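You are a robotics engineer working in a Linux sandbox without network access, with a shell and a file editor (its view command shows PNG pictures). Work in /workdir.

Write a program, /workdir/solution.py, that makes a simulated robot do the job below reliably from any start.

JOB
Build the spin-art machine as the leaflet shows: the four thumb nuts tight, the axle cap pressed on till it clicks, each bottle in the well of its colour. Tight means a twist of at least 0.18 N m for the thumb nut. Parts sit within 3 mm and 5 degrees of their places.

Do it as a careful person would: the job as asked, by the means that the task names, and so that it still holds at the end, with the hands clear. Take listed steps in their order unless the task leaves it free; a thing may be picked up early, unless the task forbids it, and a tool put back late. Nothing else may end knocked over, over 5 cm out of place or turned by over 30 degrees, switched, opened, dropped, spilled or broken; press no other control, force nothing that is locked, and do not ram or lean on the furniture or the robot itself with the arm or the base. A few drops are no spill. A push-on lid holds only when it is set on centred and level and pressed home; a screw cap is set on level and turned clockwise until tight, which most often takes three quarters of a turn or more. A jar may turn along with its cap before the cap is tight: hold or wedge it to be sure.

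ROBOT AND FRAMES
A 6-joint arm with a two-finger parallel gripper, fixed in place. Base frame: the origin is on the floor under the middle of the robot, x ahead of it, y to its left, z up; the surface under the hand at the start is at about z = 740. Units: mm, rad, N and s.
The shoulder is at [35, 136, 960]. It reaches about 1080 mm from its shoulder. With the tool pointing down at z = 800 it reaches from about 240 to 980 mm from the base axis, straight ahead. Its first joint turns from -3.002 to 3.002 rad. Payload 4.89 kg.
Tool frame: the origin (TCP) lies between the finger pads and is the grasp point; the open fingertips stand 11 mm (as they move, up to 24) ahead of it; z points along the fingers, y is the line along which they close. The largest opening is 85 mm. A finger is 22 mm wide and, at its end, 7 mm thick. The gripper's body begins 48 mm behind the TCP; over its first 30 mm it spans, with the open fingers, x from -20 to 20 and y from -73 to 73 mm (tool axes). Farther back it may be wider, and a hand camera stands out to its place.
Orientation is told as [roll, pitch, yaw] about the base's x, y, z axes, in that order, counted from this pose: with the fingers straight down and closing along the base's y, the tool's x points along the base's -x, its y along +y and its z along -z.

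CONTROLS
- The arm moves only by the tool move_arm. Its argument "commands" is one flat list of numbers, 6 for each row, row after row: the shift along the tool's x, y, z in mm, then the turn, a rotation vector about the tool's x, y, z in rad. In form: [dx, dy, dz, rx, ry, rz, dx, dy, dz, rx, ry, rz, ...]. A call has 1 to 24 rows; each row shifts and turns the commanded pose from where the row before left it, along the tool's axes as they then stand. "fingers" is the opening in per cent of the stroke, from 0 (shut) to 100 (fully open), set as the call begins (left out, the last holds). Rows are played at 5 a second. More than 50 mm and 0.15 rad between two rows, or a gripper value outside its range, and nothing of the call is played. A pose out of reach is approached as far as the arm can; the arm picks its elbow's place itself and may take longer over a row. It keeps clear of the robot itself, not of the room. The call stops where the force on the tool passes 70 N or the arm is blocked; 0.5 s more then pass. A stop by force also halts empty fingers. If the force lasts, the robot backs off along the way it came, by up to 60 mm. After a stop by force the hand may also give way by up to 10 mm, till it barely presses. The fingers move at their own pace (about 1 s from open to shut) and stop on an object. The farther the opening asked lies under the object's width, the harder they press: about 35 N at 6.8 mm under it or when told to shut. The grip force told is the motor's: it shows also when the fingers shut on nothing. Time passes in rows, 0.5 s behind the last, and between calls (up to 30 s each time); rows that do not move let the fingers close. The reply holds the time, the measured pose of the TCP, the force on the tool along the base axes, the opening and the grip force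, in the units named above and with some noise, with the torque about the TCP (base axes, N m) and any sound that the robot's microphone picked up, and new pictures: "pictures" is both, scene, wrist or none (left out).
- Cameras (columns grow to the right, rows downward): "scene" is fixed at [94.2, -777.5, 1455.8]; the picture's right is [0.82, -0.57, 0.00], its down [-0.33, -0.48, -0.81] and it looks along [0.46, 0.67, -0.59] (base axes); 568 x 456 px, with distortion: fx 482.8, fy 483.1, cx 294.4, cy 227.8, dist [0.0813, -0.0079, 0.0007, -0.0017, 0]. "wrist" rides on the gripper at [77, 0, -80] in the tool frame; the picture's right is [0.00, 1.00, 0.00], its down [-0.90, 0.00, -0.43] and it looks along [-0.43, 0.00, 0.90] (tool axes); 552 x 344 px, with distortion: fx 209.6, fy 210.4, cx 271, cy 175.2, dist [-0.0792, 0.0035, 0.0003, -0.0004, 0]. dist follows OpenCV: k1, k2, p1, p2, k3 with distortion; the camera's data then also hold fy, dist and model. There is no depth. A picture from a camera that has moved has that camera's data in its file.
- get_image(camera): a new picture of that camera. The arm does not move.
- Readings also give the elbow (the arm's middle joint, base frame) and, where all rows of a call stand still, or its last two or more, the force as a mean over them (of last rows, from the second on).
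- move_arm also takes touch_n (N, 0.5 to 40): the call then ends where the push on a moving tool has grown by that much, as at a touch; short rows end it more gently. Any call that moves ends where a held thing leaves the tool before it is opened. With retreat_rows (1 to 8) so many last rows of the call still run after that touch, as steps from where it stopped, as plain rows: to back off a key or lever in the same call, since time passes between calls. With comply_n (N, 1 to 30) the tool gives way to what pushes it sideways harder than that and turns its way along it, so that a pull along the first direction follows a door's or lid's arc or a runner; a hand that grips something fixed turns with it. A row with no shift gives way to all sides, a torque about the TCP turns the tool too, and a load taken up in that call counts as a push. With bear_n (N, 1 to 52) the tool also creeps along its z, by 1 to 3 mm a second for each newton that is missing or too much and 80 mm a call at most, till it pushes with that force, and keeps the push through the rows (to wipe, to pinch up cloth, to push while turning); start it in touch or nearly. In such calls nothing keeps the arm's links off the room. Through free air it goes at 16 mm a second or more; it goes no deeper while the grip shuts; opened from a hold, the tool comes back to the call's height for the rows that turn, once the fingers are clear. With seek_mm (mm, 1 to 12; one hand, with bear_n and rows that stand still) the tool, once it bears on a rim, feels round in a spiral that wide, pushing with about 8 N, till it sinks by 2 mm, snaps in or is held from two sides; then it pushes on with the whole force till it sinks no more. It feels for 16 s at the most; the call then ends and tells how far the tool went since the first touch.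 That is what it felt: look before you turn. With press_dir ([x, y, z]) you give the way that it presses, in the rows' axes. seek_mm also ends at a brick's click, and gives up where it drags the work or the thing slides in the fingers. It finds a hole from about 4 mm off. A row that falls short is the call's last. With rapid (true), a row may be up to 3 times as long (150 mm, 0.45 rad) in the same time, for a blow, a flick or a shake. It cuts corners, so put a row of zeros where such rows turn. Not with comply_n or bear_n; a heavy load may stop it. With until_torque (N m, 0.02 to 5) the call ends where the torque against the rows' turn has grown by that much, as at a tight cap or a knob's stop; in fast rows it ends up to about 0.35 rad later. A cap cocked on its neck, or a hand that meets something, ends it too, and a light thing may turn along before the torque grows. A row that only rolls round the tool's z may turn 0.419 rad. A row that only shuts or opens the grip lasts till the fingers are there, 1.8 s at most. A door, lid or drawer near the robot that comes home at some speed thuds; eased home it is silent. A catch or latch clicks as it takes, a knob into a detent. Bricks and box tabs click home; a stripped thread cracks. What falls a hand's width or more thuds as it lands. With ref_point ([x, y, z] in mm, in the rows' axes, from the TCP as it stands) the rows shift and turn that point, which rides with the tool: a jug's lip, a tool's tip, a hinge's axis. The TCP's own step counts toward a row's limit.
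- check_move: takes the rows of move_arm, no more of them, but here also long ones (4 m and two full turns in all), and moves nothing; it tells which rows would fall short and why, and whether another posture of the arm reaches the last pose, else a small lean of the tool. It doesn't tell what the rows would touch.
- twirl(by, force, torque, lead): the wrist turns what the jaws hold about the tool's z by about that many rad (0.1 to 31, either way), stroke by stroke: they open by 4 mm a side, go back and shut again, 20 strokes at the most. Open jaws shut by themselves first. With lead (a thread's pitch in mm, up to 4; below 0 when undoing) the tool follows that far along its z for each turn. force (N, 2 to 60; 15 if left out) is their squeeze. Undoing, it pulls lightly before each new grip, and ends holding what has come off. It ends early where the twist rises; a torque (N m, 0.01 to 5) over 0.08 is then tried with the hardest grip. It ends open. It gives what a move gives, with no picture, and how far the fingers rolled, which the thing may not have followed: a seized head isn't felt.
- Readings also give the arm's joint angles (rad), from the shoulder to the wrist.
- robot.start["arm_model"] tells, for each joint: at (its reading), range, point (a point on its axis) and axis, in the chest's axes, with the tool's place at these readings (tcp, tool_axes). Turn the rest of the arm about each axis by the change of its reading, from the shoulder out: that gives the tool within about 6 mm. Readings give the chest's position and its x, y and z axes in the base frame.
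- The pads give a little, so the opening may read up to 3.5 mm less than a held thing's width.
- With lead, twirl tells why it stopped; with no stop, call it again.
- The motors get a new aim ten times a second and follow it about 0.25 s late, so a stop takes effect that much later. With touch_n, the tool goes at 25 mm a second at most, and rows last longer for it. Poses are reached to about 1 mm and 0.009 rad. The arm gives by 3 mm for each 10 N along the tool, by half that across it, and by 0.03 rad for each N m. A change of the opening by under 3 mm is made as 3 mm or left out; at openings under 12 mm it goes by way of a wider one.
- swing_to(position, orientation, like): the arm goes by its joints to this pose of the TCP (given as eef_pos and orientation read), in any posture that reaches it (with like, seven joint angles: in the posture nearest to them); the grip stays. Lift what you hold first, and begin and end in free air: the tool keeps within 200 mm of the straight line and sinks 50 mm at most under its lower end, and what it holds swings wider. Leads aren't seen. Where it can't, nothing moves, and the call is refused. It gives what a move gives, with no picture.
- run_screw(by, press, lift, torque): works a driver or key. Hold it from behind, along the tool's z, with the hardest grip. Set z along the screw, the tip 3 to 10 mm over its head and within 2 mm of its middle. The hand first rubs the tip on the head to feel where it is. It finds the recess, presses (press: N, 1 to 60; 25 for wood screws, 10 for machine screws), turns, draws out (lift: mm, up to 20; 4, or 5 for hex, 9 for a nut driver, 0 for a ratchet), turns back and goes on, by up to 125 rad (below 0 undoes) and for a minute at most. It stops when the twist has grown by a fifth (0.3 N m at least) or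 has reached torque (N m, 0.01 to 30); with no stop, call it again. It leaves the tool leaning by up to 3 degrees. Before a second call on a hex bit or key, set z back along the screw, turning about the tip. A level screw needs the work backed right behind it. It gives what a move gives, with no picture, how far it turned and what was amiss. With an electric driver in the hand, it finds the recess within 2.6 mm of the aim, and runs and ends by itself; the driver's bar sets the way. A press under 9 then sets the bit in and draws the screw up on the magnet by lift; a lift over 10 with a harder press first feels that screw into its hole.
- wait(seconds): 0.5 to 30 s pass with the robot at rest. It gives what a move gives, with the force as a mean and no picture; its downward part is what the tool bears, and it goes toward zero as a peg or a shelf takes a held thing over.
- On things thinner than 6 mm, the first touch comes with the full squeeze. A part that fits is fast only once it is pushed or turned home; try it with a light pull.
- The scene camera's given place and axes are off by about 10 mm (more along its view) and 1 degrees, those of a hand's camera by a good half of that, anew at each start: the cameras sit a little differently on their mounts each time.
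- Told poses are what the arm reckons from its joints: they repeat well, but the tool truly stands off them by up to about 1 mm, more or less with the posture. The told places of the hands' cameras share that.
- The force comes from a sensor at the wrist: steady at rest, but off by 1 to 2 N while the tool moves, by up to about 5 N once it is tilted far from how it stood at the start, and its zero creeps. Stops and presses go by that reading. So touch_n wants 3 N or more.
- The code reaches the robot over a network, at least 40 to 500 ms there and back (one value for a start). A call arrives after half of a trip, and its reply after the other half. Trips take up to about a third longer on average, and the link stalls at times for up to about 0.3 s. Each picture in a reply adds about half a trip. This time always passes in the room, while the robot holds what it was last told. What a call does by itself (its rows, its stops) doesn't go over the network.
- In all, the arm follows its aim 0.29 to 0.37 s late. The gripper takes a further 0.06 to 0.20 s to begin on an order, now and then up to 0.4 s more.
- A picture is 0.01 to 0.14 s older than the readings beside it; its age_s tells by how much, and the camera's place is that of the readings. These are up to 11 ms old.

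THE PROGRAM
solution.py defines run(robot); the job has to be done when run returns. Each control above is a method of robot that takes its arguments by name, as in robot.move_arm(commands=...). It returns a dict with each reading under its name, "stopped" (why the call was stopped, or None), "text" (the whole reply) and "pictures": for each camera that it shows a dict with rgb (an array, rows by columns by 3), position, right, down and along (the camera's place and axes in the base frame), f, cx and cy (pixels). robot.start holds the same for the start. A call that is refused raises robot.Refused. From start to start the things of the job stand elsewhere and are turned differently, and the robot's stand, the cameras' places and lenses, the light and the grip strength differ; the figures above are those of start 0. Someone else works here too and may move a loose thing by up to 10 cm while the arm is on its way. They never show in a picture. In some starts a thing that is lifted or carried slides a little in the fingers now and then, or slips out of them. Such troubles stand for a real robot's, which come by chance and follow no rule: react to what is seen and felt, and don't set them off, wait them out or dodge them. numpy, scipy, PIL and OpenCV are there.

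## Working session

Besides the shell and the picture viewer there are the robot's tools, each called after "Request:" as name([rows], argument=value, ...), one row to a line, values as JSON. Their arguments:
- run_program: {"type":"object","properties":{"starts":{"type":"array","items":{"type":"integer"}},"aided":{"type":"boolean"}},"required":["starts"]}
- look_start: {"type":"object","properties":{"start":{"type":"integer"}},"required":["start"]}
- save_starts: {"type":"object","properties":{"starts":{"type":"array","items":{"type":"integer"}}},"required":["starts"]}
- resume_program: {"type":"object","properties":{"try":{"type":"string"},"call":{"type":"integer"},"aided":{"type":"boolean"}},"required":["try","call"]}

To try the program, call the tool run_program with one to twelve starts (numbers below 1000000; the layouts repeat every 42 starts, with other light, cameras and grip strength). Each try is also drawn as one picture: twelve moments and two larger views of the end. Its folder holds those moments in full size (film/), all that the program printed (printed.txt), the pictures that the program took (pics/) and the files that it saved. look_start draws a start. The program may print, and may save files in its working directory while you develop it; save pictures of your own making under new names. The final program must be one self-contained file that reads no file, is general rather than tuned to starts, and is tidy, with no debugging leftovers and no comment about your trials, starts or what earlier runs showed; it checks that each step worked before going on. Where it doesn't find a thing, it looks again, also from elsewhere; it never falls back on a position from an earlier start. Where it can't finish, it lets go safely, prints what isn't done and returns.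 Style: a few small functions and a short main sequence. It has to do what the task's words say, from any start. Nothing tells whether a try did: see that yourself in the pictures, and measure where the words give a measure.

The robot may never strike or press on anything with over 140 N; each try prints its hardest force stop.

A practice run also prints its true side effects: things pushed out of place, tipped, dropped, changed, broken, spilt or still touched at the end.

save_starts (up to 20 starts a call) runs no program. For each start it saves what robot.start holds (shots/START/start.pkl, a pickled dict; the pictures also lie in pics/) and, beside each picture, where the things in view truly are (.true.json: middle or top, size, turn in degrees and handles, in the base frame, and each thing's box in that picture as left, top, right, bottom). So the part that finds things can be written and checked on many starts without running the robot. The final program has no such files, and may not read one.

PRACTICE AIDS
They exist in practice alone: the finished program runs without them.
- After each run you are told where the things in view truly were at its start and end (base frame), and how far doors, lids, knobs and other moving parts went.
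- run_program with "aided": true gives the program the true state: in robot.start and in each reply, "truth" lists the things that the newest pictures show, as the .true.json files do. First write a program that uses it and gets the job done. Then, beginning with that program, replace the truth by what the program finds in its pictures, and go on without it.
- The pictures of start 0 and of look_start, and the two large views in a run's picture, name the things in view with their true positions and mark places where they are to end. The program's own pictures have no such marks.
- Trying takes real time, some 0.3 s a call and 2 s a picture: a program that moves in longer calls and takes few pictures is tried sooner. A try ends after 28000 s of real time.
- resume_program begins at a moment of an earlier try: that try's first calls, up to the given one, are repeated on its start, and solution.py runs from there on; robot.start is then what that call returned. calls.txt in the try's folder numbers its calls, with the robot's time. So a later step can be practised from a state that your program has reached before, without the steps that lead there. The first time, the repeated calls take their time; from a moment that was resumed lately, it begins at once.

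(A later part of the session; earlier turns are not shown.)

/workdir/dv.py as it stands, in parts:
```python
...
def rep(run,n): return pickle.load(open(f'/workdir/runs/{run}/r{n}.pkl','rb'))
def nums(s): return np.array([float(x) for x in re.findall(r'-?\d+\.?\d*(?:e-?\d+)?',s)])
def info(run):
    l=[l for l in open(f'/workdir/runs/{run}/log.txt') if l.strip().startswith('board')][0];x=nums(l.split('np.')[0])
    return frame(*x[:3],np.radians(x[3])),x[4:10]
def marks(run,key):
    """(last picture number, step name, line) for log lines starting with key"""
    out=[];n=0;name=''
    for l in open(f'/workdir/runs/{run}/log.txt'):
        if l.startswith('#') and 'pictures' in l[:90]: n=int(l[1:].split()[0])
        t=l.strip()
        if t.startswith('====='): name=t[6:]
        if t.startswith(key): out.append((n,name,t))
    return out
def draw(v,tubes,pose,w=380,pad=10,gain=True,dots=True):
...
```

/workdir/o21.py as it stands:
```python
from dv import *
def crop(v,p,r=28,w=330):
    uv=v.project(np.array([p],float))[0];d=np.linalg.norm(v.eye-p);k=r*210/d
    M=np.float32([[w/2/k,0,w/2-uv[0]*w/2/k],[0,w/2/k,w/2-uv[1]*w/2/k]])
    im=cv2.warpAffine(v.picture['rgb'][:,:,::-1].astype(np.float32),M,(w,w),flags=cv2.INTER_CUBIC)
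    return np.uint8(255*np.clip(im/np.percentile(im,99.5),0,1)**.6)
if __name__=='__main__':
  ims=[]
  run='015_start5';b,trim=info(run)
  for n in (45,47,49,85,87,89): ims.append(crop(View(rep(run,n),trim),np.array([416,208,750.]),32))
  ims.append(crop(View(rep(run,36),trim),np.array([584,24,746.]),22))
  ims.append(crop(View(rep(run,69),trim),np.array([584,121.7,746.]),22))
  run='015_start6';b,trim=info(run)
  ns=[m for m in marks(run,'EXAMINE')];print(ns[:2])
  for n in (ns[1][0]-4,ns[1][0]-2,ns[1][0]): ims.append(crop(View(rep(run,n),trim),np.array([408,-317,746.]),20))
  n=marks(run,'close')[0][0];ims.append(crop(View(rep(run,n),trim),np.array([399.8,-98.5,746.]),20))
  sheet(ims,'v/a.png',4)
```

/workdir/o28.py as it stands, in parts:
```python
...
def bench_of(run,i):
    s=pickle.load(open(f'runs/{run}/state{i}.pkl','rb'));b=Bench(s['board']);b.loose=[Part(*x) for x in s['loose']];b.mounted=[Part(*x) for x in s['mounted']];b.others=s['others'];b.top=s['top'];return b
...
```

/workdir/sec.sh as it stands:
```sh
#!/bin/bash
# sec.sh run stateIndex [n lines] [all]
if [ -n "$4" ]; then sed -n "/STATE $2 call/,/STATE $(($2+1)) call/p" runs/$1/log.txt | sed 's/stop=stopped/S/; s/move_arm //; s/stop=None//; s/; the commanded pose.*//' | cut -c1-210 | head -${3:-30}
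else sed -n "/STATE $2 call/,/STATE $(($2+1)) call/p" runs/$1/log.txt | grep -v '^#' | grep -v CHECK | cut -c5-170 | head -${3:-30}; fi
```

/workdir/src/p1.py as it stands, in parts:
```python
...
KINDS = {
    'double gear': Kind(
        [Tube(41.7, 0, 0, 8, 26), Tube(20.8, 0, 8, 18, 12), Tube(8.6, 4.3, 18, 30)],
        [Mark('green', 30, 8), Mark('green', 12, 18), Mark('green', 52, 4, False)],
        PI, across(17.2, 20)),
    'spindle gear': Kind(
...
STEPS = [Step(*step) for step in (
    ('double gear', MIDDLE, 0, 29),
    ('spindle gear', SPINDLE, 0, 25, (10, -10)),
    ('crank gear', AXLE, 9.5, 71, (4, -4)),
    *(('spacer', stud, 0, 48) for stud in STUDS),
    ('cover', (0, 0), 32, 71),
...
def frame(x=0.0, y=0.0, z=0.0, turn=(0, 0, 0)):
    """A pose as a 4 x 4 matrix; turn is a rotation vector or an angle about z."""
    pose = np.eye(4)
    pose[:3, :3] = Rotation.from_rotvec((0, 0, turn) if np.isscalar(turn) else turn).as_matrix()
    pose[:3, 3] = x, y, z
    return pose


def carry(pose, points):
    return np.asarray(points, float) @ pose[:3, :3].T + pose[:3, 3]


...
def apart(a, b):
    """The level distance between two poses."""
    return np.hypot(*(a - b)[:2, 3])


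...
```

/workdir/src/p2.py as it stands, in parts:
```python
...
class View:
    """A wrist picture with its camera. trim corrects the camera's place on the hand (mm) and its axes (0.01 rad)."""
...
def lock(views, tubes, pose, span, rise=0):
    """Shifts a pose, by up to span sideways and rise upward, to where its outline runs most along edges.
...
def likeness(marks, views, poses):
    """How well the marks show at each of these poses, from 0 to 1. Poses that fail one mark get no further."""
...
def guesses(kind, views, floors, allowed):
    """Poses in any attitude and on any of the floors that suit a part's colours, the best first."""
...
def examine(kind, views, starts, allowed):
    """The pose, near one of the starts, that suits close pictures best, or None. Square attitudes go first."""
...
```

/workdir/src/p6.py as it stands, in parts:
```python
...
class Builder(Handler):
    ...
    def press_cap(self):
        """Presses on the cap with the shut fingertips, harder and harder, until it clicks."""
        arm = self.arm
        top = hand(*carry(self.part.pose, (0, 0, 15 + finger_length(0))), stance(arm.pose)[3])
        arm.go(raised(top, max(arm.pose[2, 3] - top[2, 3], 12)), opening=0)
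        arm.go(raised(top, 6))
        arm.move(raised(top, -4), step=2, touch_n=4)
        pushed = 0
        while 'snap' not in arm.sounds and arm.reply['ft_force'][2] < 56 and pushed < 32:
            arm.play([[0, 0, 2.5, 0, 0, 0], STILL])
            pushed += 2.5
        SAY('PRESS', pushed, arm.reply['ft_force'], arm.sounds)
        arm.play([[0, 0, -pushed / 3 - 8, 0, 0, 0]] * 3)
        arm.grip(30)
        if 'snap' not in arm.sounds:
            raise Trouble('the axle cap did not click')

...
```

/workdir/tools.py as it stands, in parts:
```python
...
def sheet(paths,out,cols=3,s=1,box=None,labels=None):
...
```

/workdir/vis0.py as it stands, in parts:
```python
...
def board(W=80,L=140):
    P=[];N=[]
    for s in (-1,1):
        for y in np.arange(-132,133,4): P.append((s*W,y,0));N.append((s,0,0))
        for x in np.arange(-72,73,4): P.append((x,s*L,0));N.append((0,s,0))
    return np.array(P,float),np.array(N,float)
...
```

View /workdir/runs/028_start32/film.png

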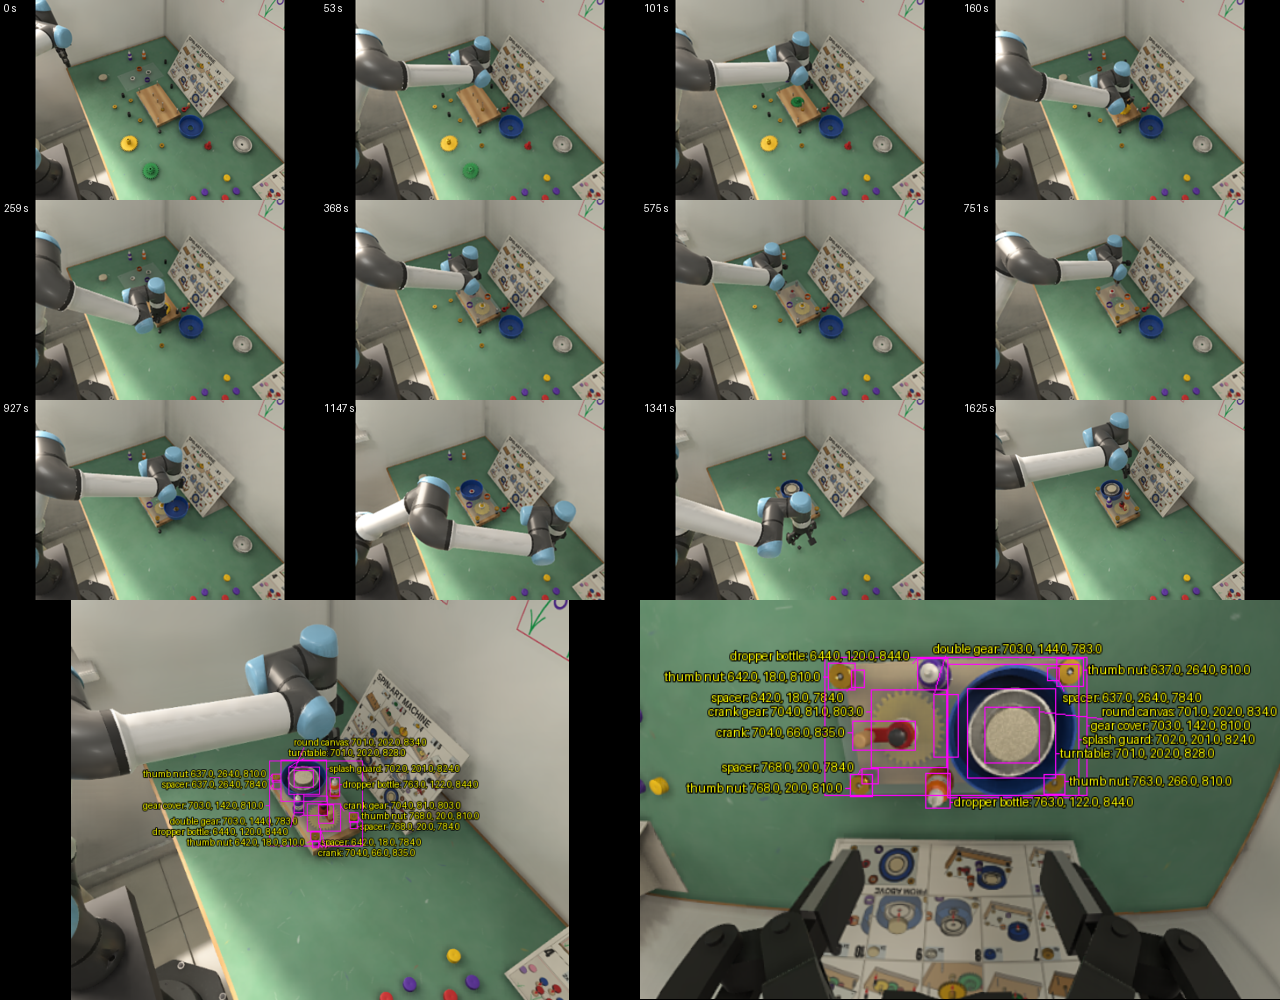

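```bash
cd /workdir && cat > o48.py <<'E'
from dv import *
run='028_start32';board,trim=info(run);k=KINDS['axle cap']
ns=[int(l[1:].split()[0]) for l in open(f'runs/{run}/log.txt') if l.startswith('#') and 'pictures' in l[:90]]
ns=[n for n in ns if 496<=n<=523];print(ns)
p=frame(629.68,-29.94,740);ims=[]
for n in ns:
    v=View(rep(run,n),trim);ims.append(draw(v,k.tubes,p,w=300,pad=18));print(n,lock([v],k.tubes,p,2.4)[1],v.picture.get('age_s'))
ims.append(rep(run,500)['pictures']['wrist']['rgb'][::1,126:426,::-1].copy())
sheet(ims,'v/a.png',4,labels=[str(n) for n in ns]+['500'])
E
python o48.py
```

```text
[497, 500, 504, 506, 508, 510, 513, 515, 517, 522]
497 0.8210526447911018 0.034
500 0.020841799569583763 0.023
504 0.39962883017476686 0.036
506 0.6828819649426119 0.036
508 0.8039849643683484 0.02
510 0.6876958000755886 0.035
513 0.787559094636593 0.019
515 0.7739495994137895 0.036
517 0.7223518980746971 0.032
522 0.5402638552015655 0.017
```

View /workdir/v/a.png

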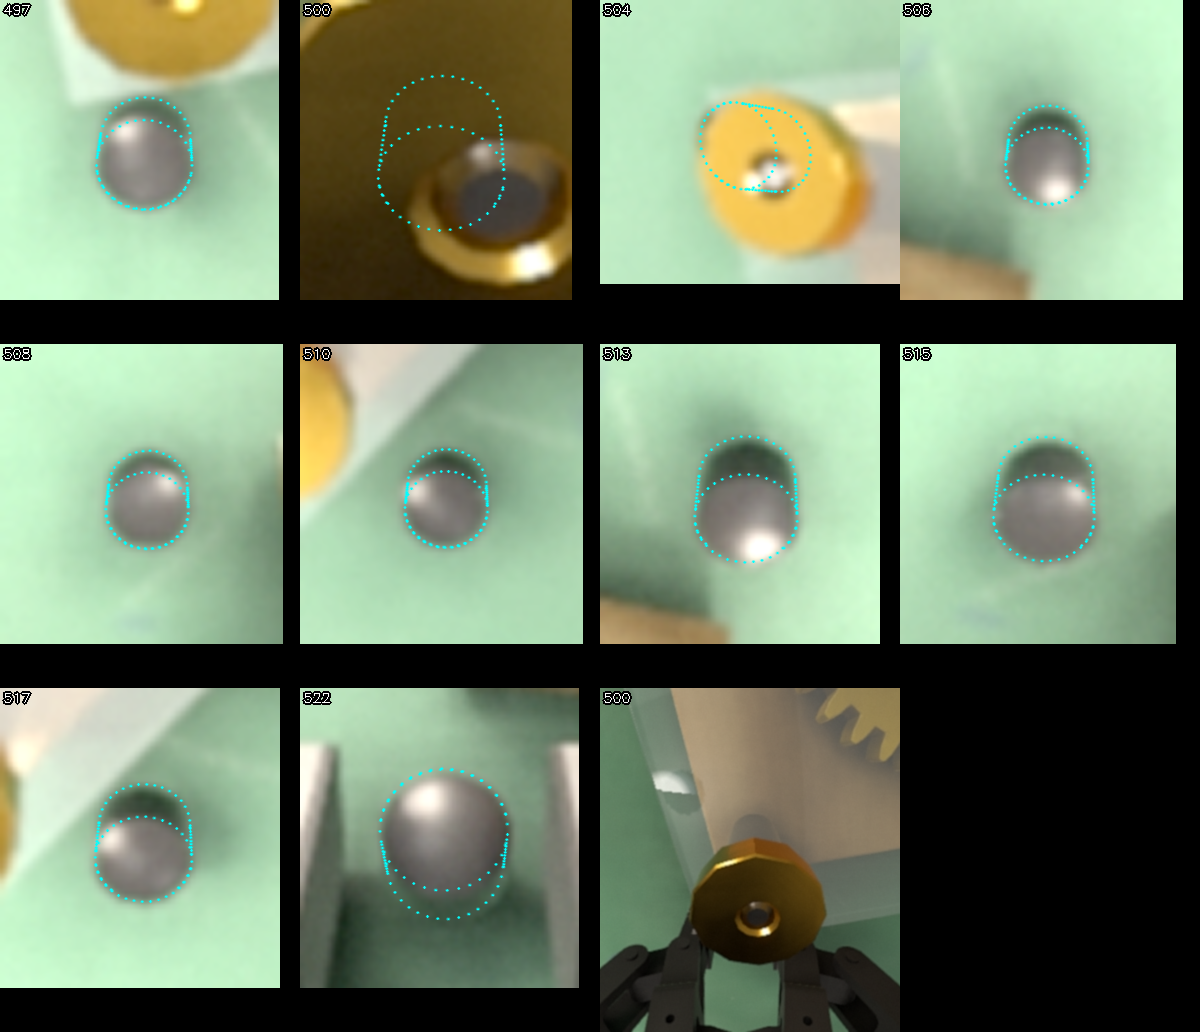

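```bash
cd /workdir && cat o37.py; cat o28.py | head -30; ./sec.sh 028_start32 12 60
```

```text
from dv import *
import dv
from o28 import bench_of
from o21 import crop
def cases():
    C=[('015_start5',(85,87,89),'thumb nut',(420,208),0),('015_start5',(45,47,49),'thumb nut',(420,208),0),('015_start6',(43,45,47),'axle cap',(408,-317),0)]
    for run in ('015_start1','015_start6','015_start5','016_start13','016_start14','016_start15','016_start16','016_start17','016_start18','016_start19'):
        st=0;n=0;seen=0;P=[]
        for l in open(f'runs/{run}/log.txt'):
            t=l.strip()
            if t.startswith('STATE'): st=int(t.split()[1])
            if t.startswith('====='): name=t[6:]
            if l.startswith('#') and 'pictures' in l[:90]: P.append(int(l[1:].split()[0]))
            if t.startswith('EXAMINE') and '] 75 [' in t and (run[2]=='6' or name in('spacer','purple bottle','spindle gear')):
                seen+=1
                if seen<=(6 if run[-2:]=='17' else 3): C.append((run,tuple(P[-3:]),name,tuple(nums(t)[4:6]),st))
    return C
def merit2(view, tubes, pose):
    points, pixels, normals, strength = edges(view, tubes, pose, 1)
    if len(points) < 10:
        return 0.0
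    misses = ((view.project(carry(pose, points)) - pixels) * normals).sum(1)
    inside = np.zeros_like(view.free)
    for tube in tubes:
        corners = np.int32(view.project(carry(pose, rims(tube))) * 16)
        cv2.fillConvexPoly(inside, cv2.convexHull(corners), 255, cv2.LINE_AA, 4)
    near = (cv2.dilate(inside, np.ones((13, 13))) > 127) & (view.free > 0)
    shape, hues = (values - values.mean(0) for values in (inside[near], view.tint[near][:, :2]))
    explained = ((shape @ hues) ** 2).sum() / ((shape @ shape) * (hues ** 2).sum() + 1e-6)
    return max(np.sum(np.sqrt(strength) * np.exp(-2 * misses ** 2)-.2),0)/100 / (1.02 - explained)
M0=dv.merit
def one(c):
    run,ns,name,spot,st=c;b0,trim=info(run);V=[View(rep(run,n),trim) for n in ns];k=KINDS[name]
    b=bench_of(run,st);part=min([p for p in b.loose if p.name==name],key=lambda p:apart(p.pose,frame(*spot)))
    b.loose=[part];seat=b.board@frame(*STEPS[st].place,STEPS[st].seat)
    a=partial(b.may_hold,part,np.r_[spot,0],95);floors=np.r_[[b.table]*6,b.table+4,b.board[2,3]+np.array([0,0,12,36,36]),seat[2,3]]
    G=[seat,*guesses(k,V,floors,a)];s=f'{run} {ns[0]} {name}: ';ims=[]
    for m in MS:
        dv.merit=m;got=[];dv.SAY=lambda *x:got.append(x[1]);p=examine(k,V,G,a);s+=f'{got[-1]} foot {carry(p,part.shell)[:,2].min():.1f} | ' if p is not None else 'none | '
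    if p is not None: ims=[crop(v,carry(p,part.shell.mean(0)),np.ptp(part.shell,axis=0).max()*.8,150) for v in V]
    return s,ims
MS=[M0,merit2]
if __name__=='__main__':
    from multiprocessing import Pool
    I=[];L=[]
    for i,(s,ims) in enumerate(Pool(2).map(one,cases(),1)): print(i,s);I+=ims;L+=[str(i)]*len(ims)
    sheet(I,'v/a.png',12,labels=L)
from dv import *
def bench_of(run,i):
    s=pickle.load(open(f'runs/{run}/state{i}.pkl','rb'));b=Bench(s['board']);b.loose=[Part(*x) for x in s['loose']];b.mounted=[Part(*x) for x in s['mounted']];b.others=s['others'];b.top=s['top'];return b
def hmap(b):
    h=b.heights();im=cv2.applyColorMap(np.uint8(np.clip((h-735)*1.2,0,255)*(h>0)),cv2.COLORMAP_TURBO);im[~b.top&(h==0)]=0
    return np.ascontiguousarray(im[::-1,::-1][40:,20:])
if __name__=='__main__':
  ims=[]
  for s in (13,14):
    run=f'016_start{s}';ims.append(cv2.resize(hmap(bench_of(run,0)),None,fx=.75,fy=.75))
    ims.append(cv2.imread(sorted(glob.glob(f'runs/{run}/film/*'))[0]))
  ims.append(rep('016_start13',171)['pictures']['wrist']['rgb'][:,:,::-1].copy());ims.append(rep('016_start14',142)['pictures']['wrist']['rgb'][:,:,::-1].copy())
  sheet(ims,'v/a.png',2)
STATE 12 call 330
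===== splash guard
plan splash guard [793.18 -95.73] cost 0.0
sight splash guard [793.47 -94.13] -5.1 1.62 0.88  2
close [-0.09  0.28  0.75] tool [ 0.43 -0.01 27.23] turn -0.0 0.88
TROUBLE stopped in row 5: the held thing left the tool; the commanded pose is  [772.9 -54.1 851.2] 
track [-0.04 -0.06] 0.03 0.5 [703.86 141.8 ]
ranked [(0, 3257), (180, 2770), (25, 205)]
EXAMINE [772.52 -54.07 779.82] 120 [792.05 -81.28 740.07] tilt 0.0 foot 740.1 0.85
ranked [(0, 1873), (180, 1263), (25, 24)]
EXAMINE [792.05 -81.28 758.65] 75 [791.93 -80.97 740.91] tilt 0.0 foot 740.9 0.86
plan splash guard [791.93 -80.97] cost 0.0
close [ 0.17  0.31 -0.18] tool [-0.44  0.31 26.97] turn -0.1 0.87
TROUBLE stopped in row 9: the held thing left the tool; the commanded pose is  [749.3  50.9 878.1] 
track [-0.04  0.35] 0.05 0.49 [703.82 142.14]
ranked [(10, 2093), (5, 469), (25, 207)]
EXAMINE [749.85  50.79 779.82] 120 [760.75  15.76 815.06] tilt 10.0 foot 809.2 0.85
ranked [(10, 1789), (2, 383), (12, 132)]
EXAMINE [757.95  14.16 833.35] 75 [760.86  15.52 814.99] tilt 10.0 foot 809.1 0.86
plan lean splash guard [760.86  15.52] cost 3.0 [36.5   4.5   0.52  0.    0.    0.17  0.  ] [27.3  19.99 -0.49]
close [0. 0. 0.] tool [ 2.28 -0.35 29.19] turn 0.0 0.79
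aside [ 757.99 -111.97  739.87] pitch 10 [21.91 10.01 -0.  ] tilt 0
down at 0.4
plan splash guard [ 757.99 -111.97] cost 0.0
sight splash guard [ 761.28 -113.89] -1.5 1.37 0.82  4
close [-0.34  0.27 -0.07] tool [ 0.12 -0.   27.55] turn 0.0 0.76
in hand [ 0.04  0.34 25.32] change [-0.08  0.35 -2.23] [-0.09  0.65 -0.  ] 0.52
seat cost 46.2 err [-0.32  0.82  0.06 -0.   -0.01 -0.  ]
RESULT splash guard gap 13.7 [-0.15  1.19]
SEEK gap 13.6 [-7.26 -0.5 ] 
SEEK gap 13.7 [-4.5  -0.01] it sank and bears agai
SEEK gap 13.6 [-4.46 -0.11] it sank and bears agai
TROUBLE the splash guard does not go on [698.4 201.8 842.7] 
aside [501.99 208.   739.83] pitch 1 [-70.55   0.54   0.  ] tilt 0
down at 2.0
track [-1.29  0.33] 0.49 0.48 [702.53 142.47]
plan splash guard [501.99 208.  ] cost 0.0
sight splash guard [502.33 209.87] -3.4 1.5 0.88  2
close [-0.34  0.12  0.95] tool [ 0.21  0.32 26.73] turn -0.0 0.86
in hand [ 0.22  0.29 26.47] change [ 0.01 -0.04 -0.26] [0.02 0.24 0.01] 0.85
seat cost 49.0 err [ 0.09 -0.73 -0.39  0.01  0.    0.01]
RESULT splash guard gap 1.0 [ 0.24 -0.26]
track [0.35 0.37] -0.01 0.55 [702.89 142.84]
after [ 0.  -1.2] 0.87
STATE 13 call 428
```

```bash
cd /workdir && for f in runs/017*/log.txt runs/028*/log.txt; do awk -v f=$f '/=====/{n=$2" "$3} /ranked/{r=$0} /EXAMINE/ && !/nothing/{print substr(f,6,11),n,r,$NF, $(NF-1)}' $f; done | cut -c1-130; cat > o49.py <<'E'
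from dv import *
import dv,o37
from o28 import bench_of
def cases():
    C=o37.cases()
    for run in ('028_start32','017_start25','028_start35'):
        P=[]
        for l in open(f'runs/{run}/log.txt'):
            t=l.strip()
            if t.startswith('STATE'): st=int(t.split()[1])
            if t.startswith('====='): name=t[6:]
            if l.startswith('#') and 'pictures' in l[:90]: P.append(int(l[1:].split()[0]))
            if t.startswith('EXAMINE') and name in('axle cap','thumb nut','spacer') and 'nothing' not in t: C.append((run,tuple(P[-3:]),name,tuple(nums(t)[4:6]),st))
    return [c for c in C if c[2] in('axle cap','thumb nut','spacer')]
def one(c):
    run,ns,name,spot,st=c;b0,trim=info(run);V=[View(rep(run,n),trim) for n in ns];k=KINDS[name]
    b=bench_of(run,st);part=min([p for p in b.loose if p.name==name],key=lambda p:apart(p.pose,frame(*spot)))
    b.loose=[part];seat=b.board@frame(*STEPS[st].place,STEPS[st].seat)
    a=partial(b.may_hold,part,np.r_[spot,0],95);floors=np.r_[[b.table]*6,b.table+4,b.board[2,3]+np.array([0,0,12,36,36]),seat[2,3]]
    G=[seat,*guesses(k,V,floors,a)];log={}
    def m(v,t,p):
        x=M(v,t,p);log.setdefault(p.tobytes(),[p,0])[1]+=x;return x
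    dv.merit=m;examine(k,V,G,a);dv.merit=M
    out=[(p,x,lock(V,k.tubes,p,0)[1],likeness(k.marks,V,p[None])[0],a(p[None])[0],carry(p,part.shell)[:,2].min()-b.table) for p,x in log.values()]
    return c,out
M=dv.merit
if __name__=='__main__':
    from multiprocessing import Pool
    R=Pool(2).map(one,cases(),1);pickle.dump(R,open('exam.pkl','wb'))
E
time python o49.py
```

```text
017_start22 splash guard     ranked [(0, 4553), (180, 3903), (0, 389)] 0.89 739.7
017_start22 splash guard     ranked [(0, 3230), (180, 2543), (172, 272)] 0.88 740.5
017_start25 thumb nut     ranked [(0, 3730), (180, 3011), (25, 2635)] 0.75 740.8
017_start25 thumb nut     ranked [(0, 2436), (180, 1688), (180, 1175)] 0.73 739.8
017_start25 thumb nut     ranked [(0, 2799), (180, 2018), (27, 1438)] 0.76 739.7
017_start25 thumb nut     ranked [(0, 1577), (180, 1180), (34, 848)] 0.77 739.7
017_start28 spindle gear     ranked [(0, 1506), (0, 0), (0, 0)] 0.35 740.0
017_start28 spindle gear     ranked [(0, 1544), (0, 0), (0, 0)] 0.47 740.2
017_start28 spindle gear     ranked [(0, 2027), (1, 577), (7, 434)] 0.5 750.8
017_start28 spindle gear     ranked [(0, 1330), (8, 184), (0, 0)] 0.52 751.2
028_start30 spacer      ranked [(180, 1025), (0, 1024), (12, 579)] 0.87 740.0
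028_start30 spacer      ranked [(0, 783), (180, 780), (0, 286)] 0.85 740.4
028_start32 splash guard     ranked [(0, 3257), (180, 2770), (25, 205)] 0.85 740.1
028_start32 splash guard     ranked [(0, 1873), (180, 1263), (25, 24)] 0.86 740.9
028_start32 splash guard     ranked [(10, 2093), (5, 469), (25, 207)] 0.85 809.2
028_start32 splash guard     ranked [(10, 1789), (2, 383), (12, 132)] 0.86 809.1
028_start32 axle cap     ranked [(180, 616), (0, 603), (25, 358)] 0.48 737.3
028_start32 axle cap     ranked [(180, 340), (0, 327), (90, 251)] 0.53 738.0
028_start32 axle cap     ranked [(90, 537), (101, 527), (90, 513)] 0.62 741.5
028_start32 axle cap     ranked [(90, 429), (90, 421), (90, 412)] 0.7 741.1
028_start32 axle cap     ranked [(105, 618), (81, 605), (90, 505)] 0.59 739.8
028_start32 axle cap     ranked [(90, 526), (90, 396), (135, 317)] 0.72 741.2
028_start33 cover      ranked [(0, 2099), (180, 608), (0, 0)] 0.86 740.2
028_start33 cover      ranked [(0, 1421), (0, 0), (0, 0)] 0.85 740.5
028_start33 turntable      ranked [(0, 33653), (180, 19743), (25, 2360)] 0.71 740.2
028_start33 turntable      ranked [(0, 44004), (180, 21940), (180, 2417)] 0.78 740.6
028_start34 crank gear     ranked [(0, 4789), (0, 0), (0, 0)] 0.49 741.8
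028_start34 crank gear     ranked [(0, 3785), (0, 0), (0, 0)] 0.59 741.1
028_start35 spacer      ranked [(10, 403), (0, 383), (180, 379)] 0.64 739.7
028_start35 spacer      ranked [(180, 441), (0, 436), (10, 233)] 0.84 740.9
028_start36 splash guard     ranked [(0, 4687), (180, 4005), (0, 367)] 0.89 740.0
028_start36 splash guard     ranked [(0, 3333), (180, 2733), (176, 837)] 0.87 740.4
028_start38 spacer      ranked [(0, 654), (180, 652), (12, 569)] 0.8 740.2
028_start38 spacer      ranked [(0, 443), (180, 442), (90, 216)] 0.89 740.6
028_start40 double gear     ranked [(0, 4216), (0, 0), (0, 0)] 0.35 740.5
028_start40 double gear     ranked [(0, 3202), (0, 0), (0, 0)] 0.44 740.5
028_start41 spindle gear     ranked [(0, 1909), (11, 90), (14, 24)] 0.41 740.4
028_start41 spindle gear     ranked [(0, 1784), (0, 0), (0, 0)] 0.47 740.8
real	3m11.965s
user	6m13.277s
sys	0m0.680s
```

```bash
cd /workdir; ls; ls src; wc -l src/*.py; cat b.sh; cat src/dev.py; cat exp/e8.py 2>/dev/null || cat src/exp/e8.py
```

```text
__pycache__
b.sh
boards.pkl
dv.py
ed.py
exam.pkl
exp
fx.pkl
lib0.py
like.pkl
o1.py
o10.py
o11.py
o12.py
o13.py
o14.py
o15.py
o16.py
o17.py
o18.py
o19.py
o2.py
o20.py
o21.py
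o22.py
o23.py
o24.py
o25.py
o26.py
o27.py
o28.py
o29.py
o3.py
o30.py
o31.py
o32.py
o33.py
o34.py
o35.py
o36.py
o37.py
o38.py
o39.py
o4.py
o40.py
o41.py
o42.py
o43.py
o44.py
o45.py
o46.py
o47.py
o48.py
o49.py
o5.py
o6.py
o7.py
o8.py
o9.py
pics
runs
sec.sh
shots
solution.py
src
src_old1
src_old2
src_old3
src_old4
start0
t1.py
t2.py
t3.py
t4.py
t5.py
t6.py
tools.py
v
vis0.py
dev.py
p1.py
p2.py
p3.py
p4.py
p5.py
p6.py
   25 src/dev.py
  236 src/p1.py
  412 src/p2.py
  181 src/p3.py
  203 src/p4.py
  255 src/p5.py
  270 src/p6.py
 1582 total
#!/bin/bash
# b.sh "expfiles" [run step]
cd /workdir; cat src/p[0-9].py src/dev.py $1 > solution.py
if [ -n "$2" ]; then python - $2 $3 <<'P'
import sys,zlib,base64
s=base64.b64encode(zlib.compress(open(f'runs/{sys.argv[1]}/state{sys.argv[2]}.pkl','rb').read())).decode()
t=open('solution.py').read().replace('STATE=None',f'STATE="{s}"');open('solution.py','w').write(t)
P
grep "STATE $3 " runs/$2/log.txt; fi
python -m py_compile solution.py


class Log:
    """dev only: prints every call and keeps replies with pictures"""
    def __init__(s,robot): s.r=robot; s.start=robot.start; s.Refused=robot.Refused; s.n=0; s.f=open('log.txt','w')
    def __getattr__(s,name):
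        def call(**k):
            import pickle
            r=getattr(s.r,name)(**k); s.n+=1
            if name=='check_move':
                if 'every row' not in r['text']: s.say('CHECK',r['text'][:200].replace('\n',' '))
                return r
            kk={a:(round(b,2) if isinstance(b,float) else b) for a,b in k.items() if a!='commands'}
            t=r['text'].split('\n')
            extra=[l for l in t if not l.startswith('stopped in') and not any(l.startswith(p) for p in('clock','eef_pos','orientation','ft_force','wrist_torque','width','gripper_force','joint','elbow','mean force','chest'))]
            print(f"#{s.n} {name} n={len(k.get('commands',[]))//6} {kk} -> t={r.get('clock')} p={r.get('eef_pos')} o={r.get('orientation')} F={r.get('mean force') or r.get('ft_force')} T={r.get('wrist_torque')} w={r.get('width')} g={r.get('gripper_force')} stop={r['stopped']} {' | '.join(extra)[:400]}",file=s.f,flush=True)
            if r.get('pictures'): pickle.dump(dict(r),open(f'r{s.n}.pkl','wb'))
            return r
        return call
    def say(s,*a): print('   ',*a,file=s.f,flush=True)
np.set_printoptions(precision=2,suppress=True,linewidth=200)
LOG=[None]
def SAY(*a):
    if LOG[0]: LOG[0].say(*a)
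    elif LOG[1:]: print('   ',*a)
STATE=None
OPT={}
def keep(B,i):
    import pickle
    b=B.bench
    pickle.dump(dict(i=i,trim=B.arm.trim,board=b.board,loose=[(p.name,p.pose) for p in b.loose],mounted=[(p.name,p.pose) for p in b.mounted],others=b.others,top=b.top),open(f'state{i}.pkl','wb'))
    SAY('STATE',i,'call',B.arm.robot.n)
def begin(robot):
    robot=LOG[0]=Log(robot);arm=Arm(robot);first=0
    if STATE:
        import pickle,zlib,base64
        s=pickle.loads(zlib.decompress(base64.b64decode(STATE)));first=s['i'];arm.trim=s['trim'];b=Bench(s['board'])
        b.loose=[Part(*x) for x in s['loose']];b.mounted=[Part(*x) for x in s['mounted']];b.others=s['others'];b.top=s.get('top',b.top)
    else: b=set_up(arm)
    return Builder(arm,b),first
def run(robot):
    B,first=begin(robot)
    for i,step in list(enumerate(STEPS))[first:]:
        keep(B,i);SAY('=====',step.name)
        if not B.mount(step): SAY('GIVE UP');break
    else: SAY('DONE')
    withdraw(B.arm)
```

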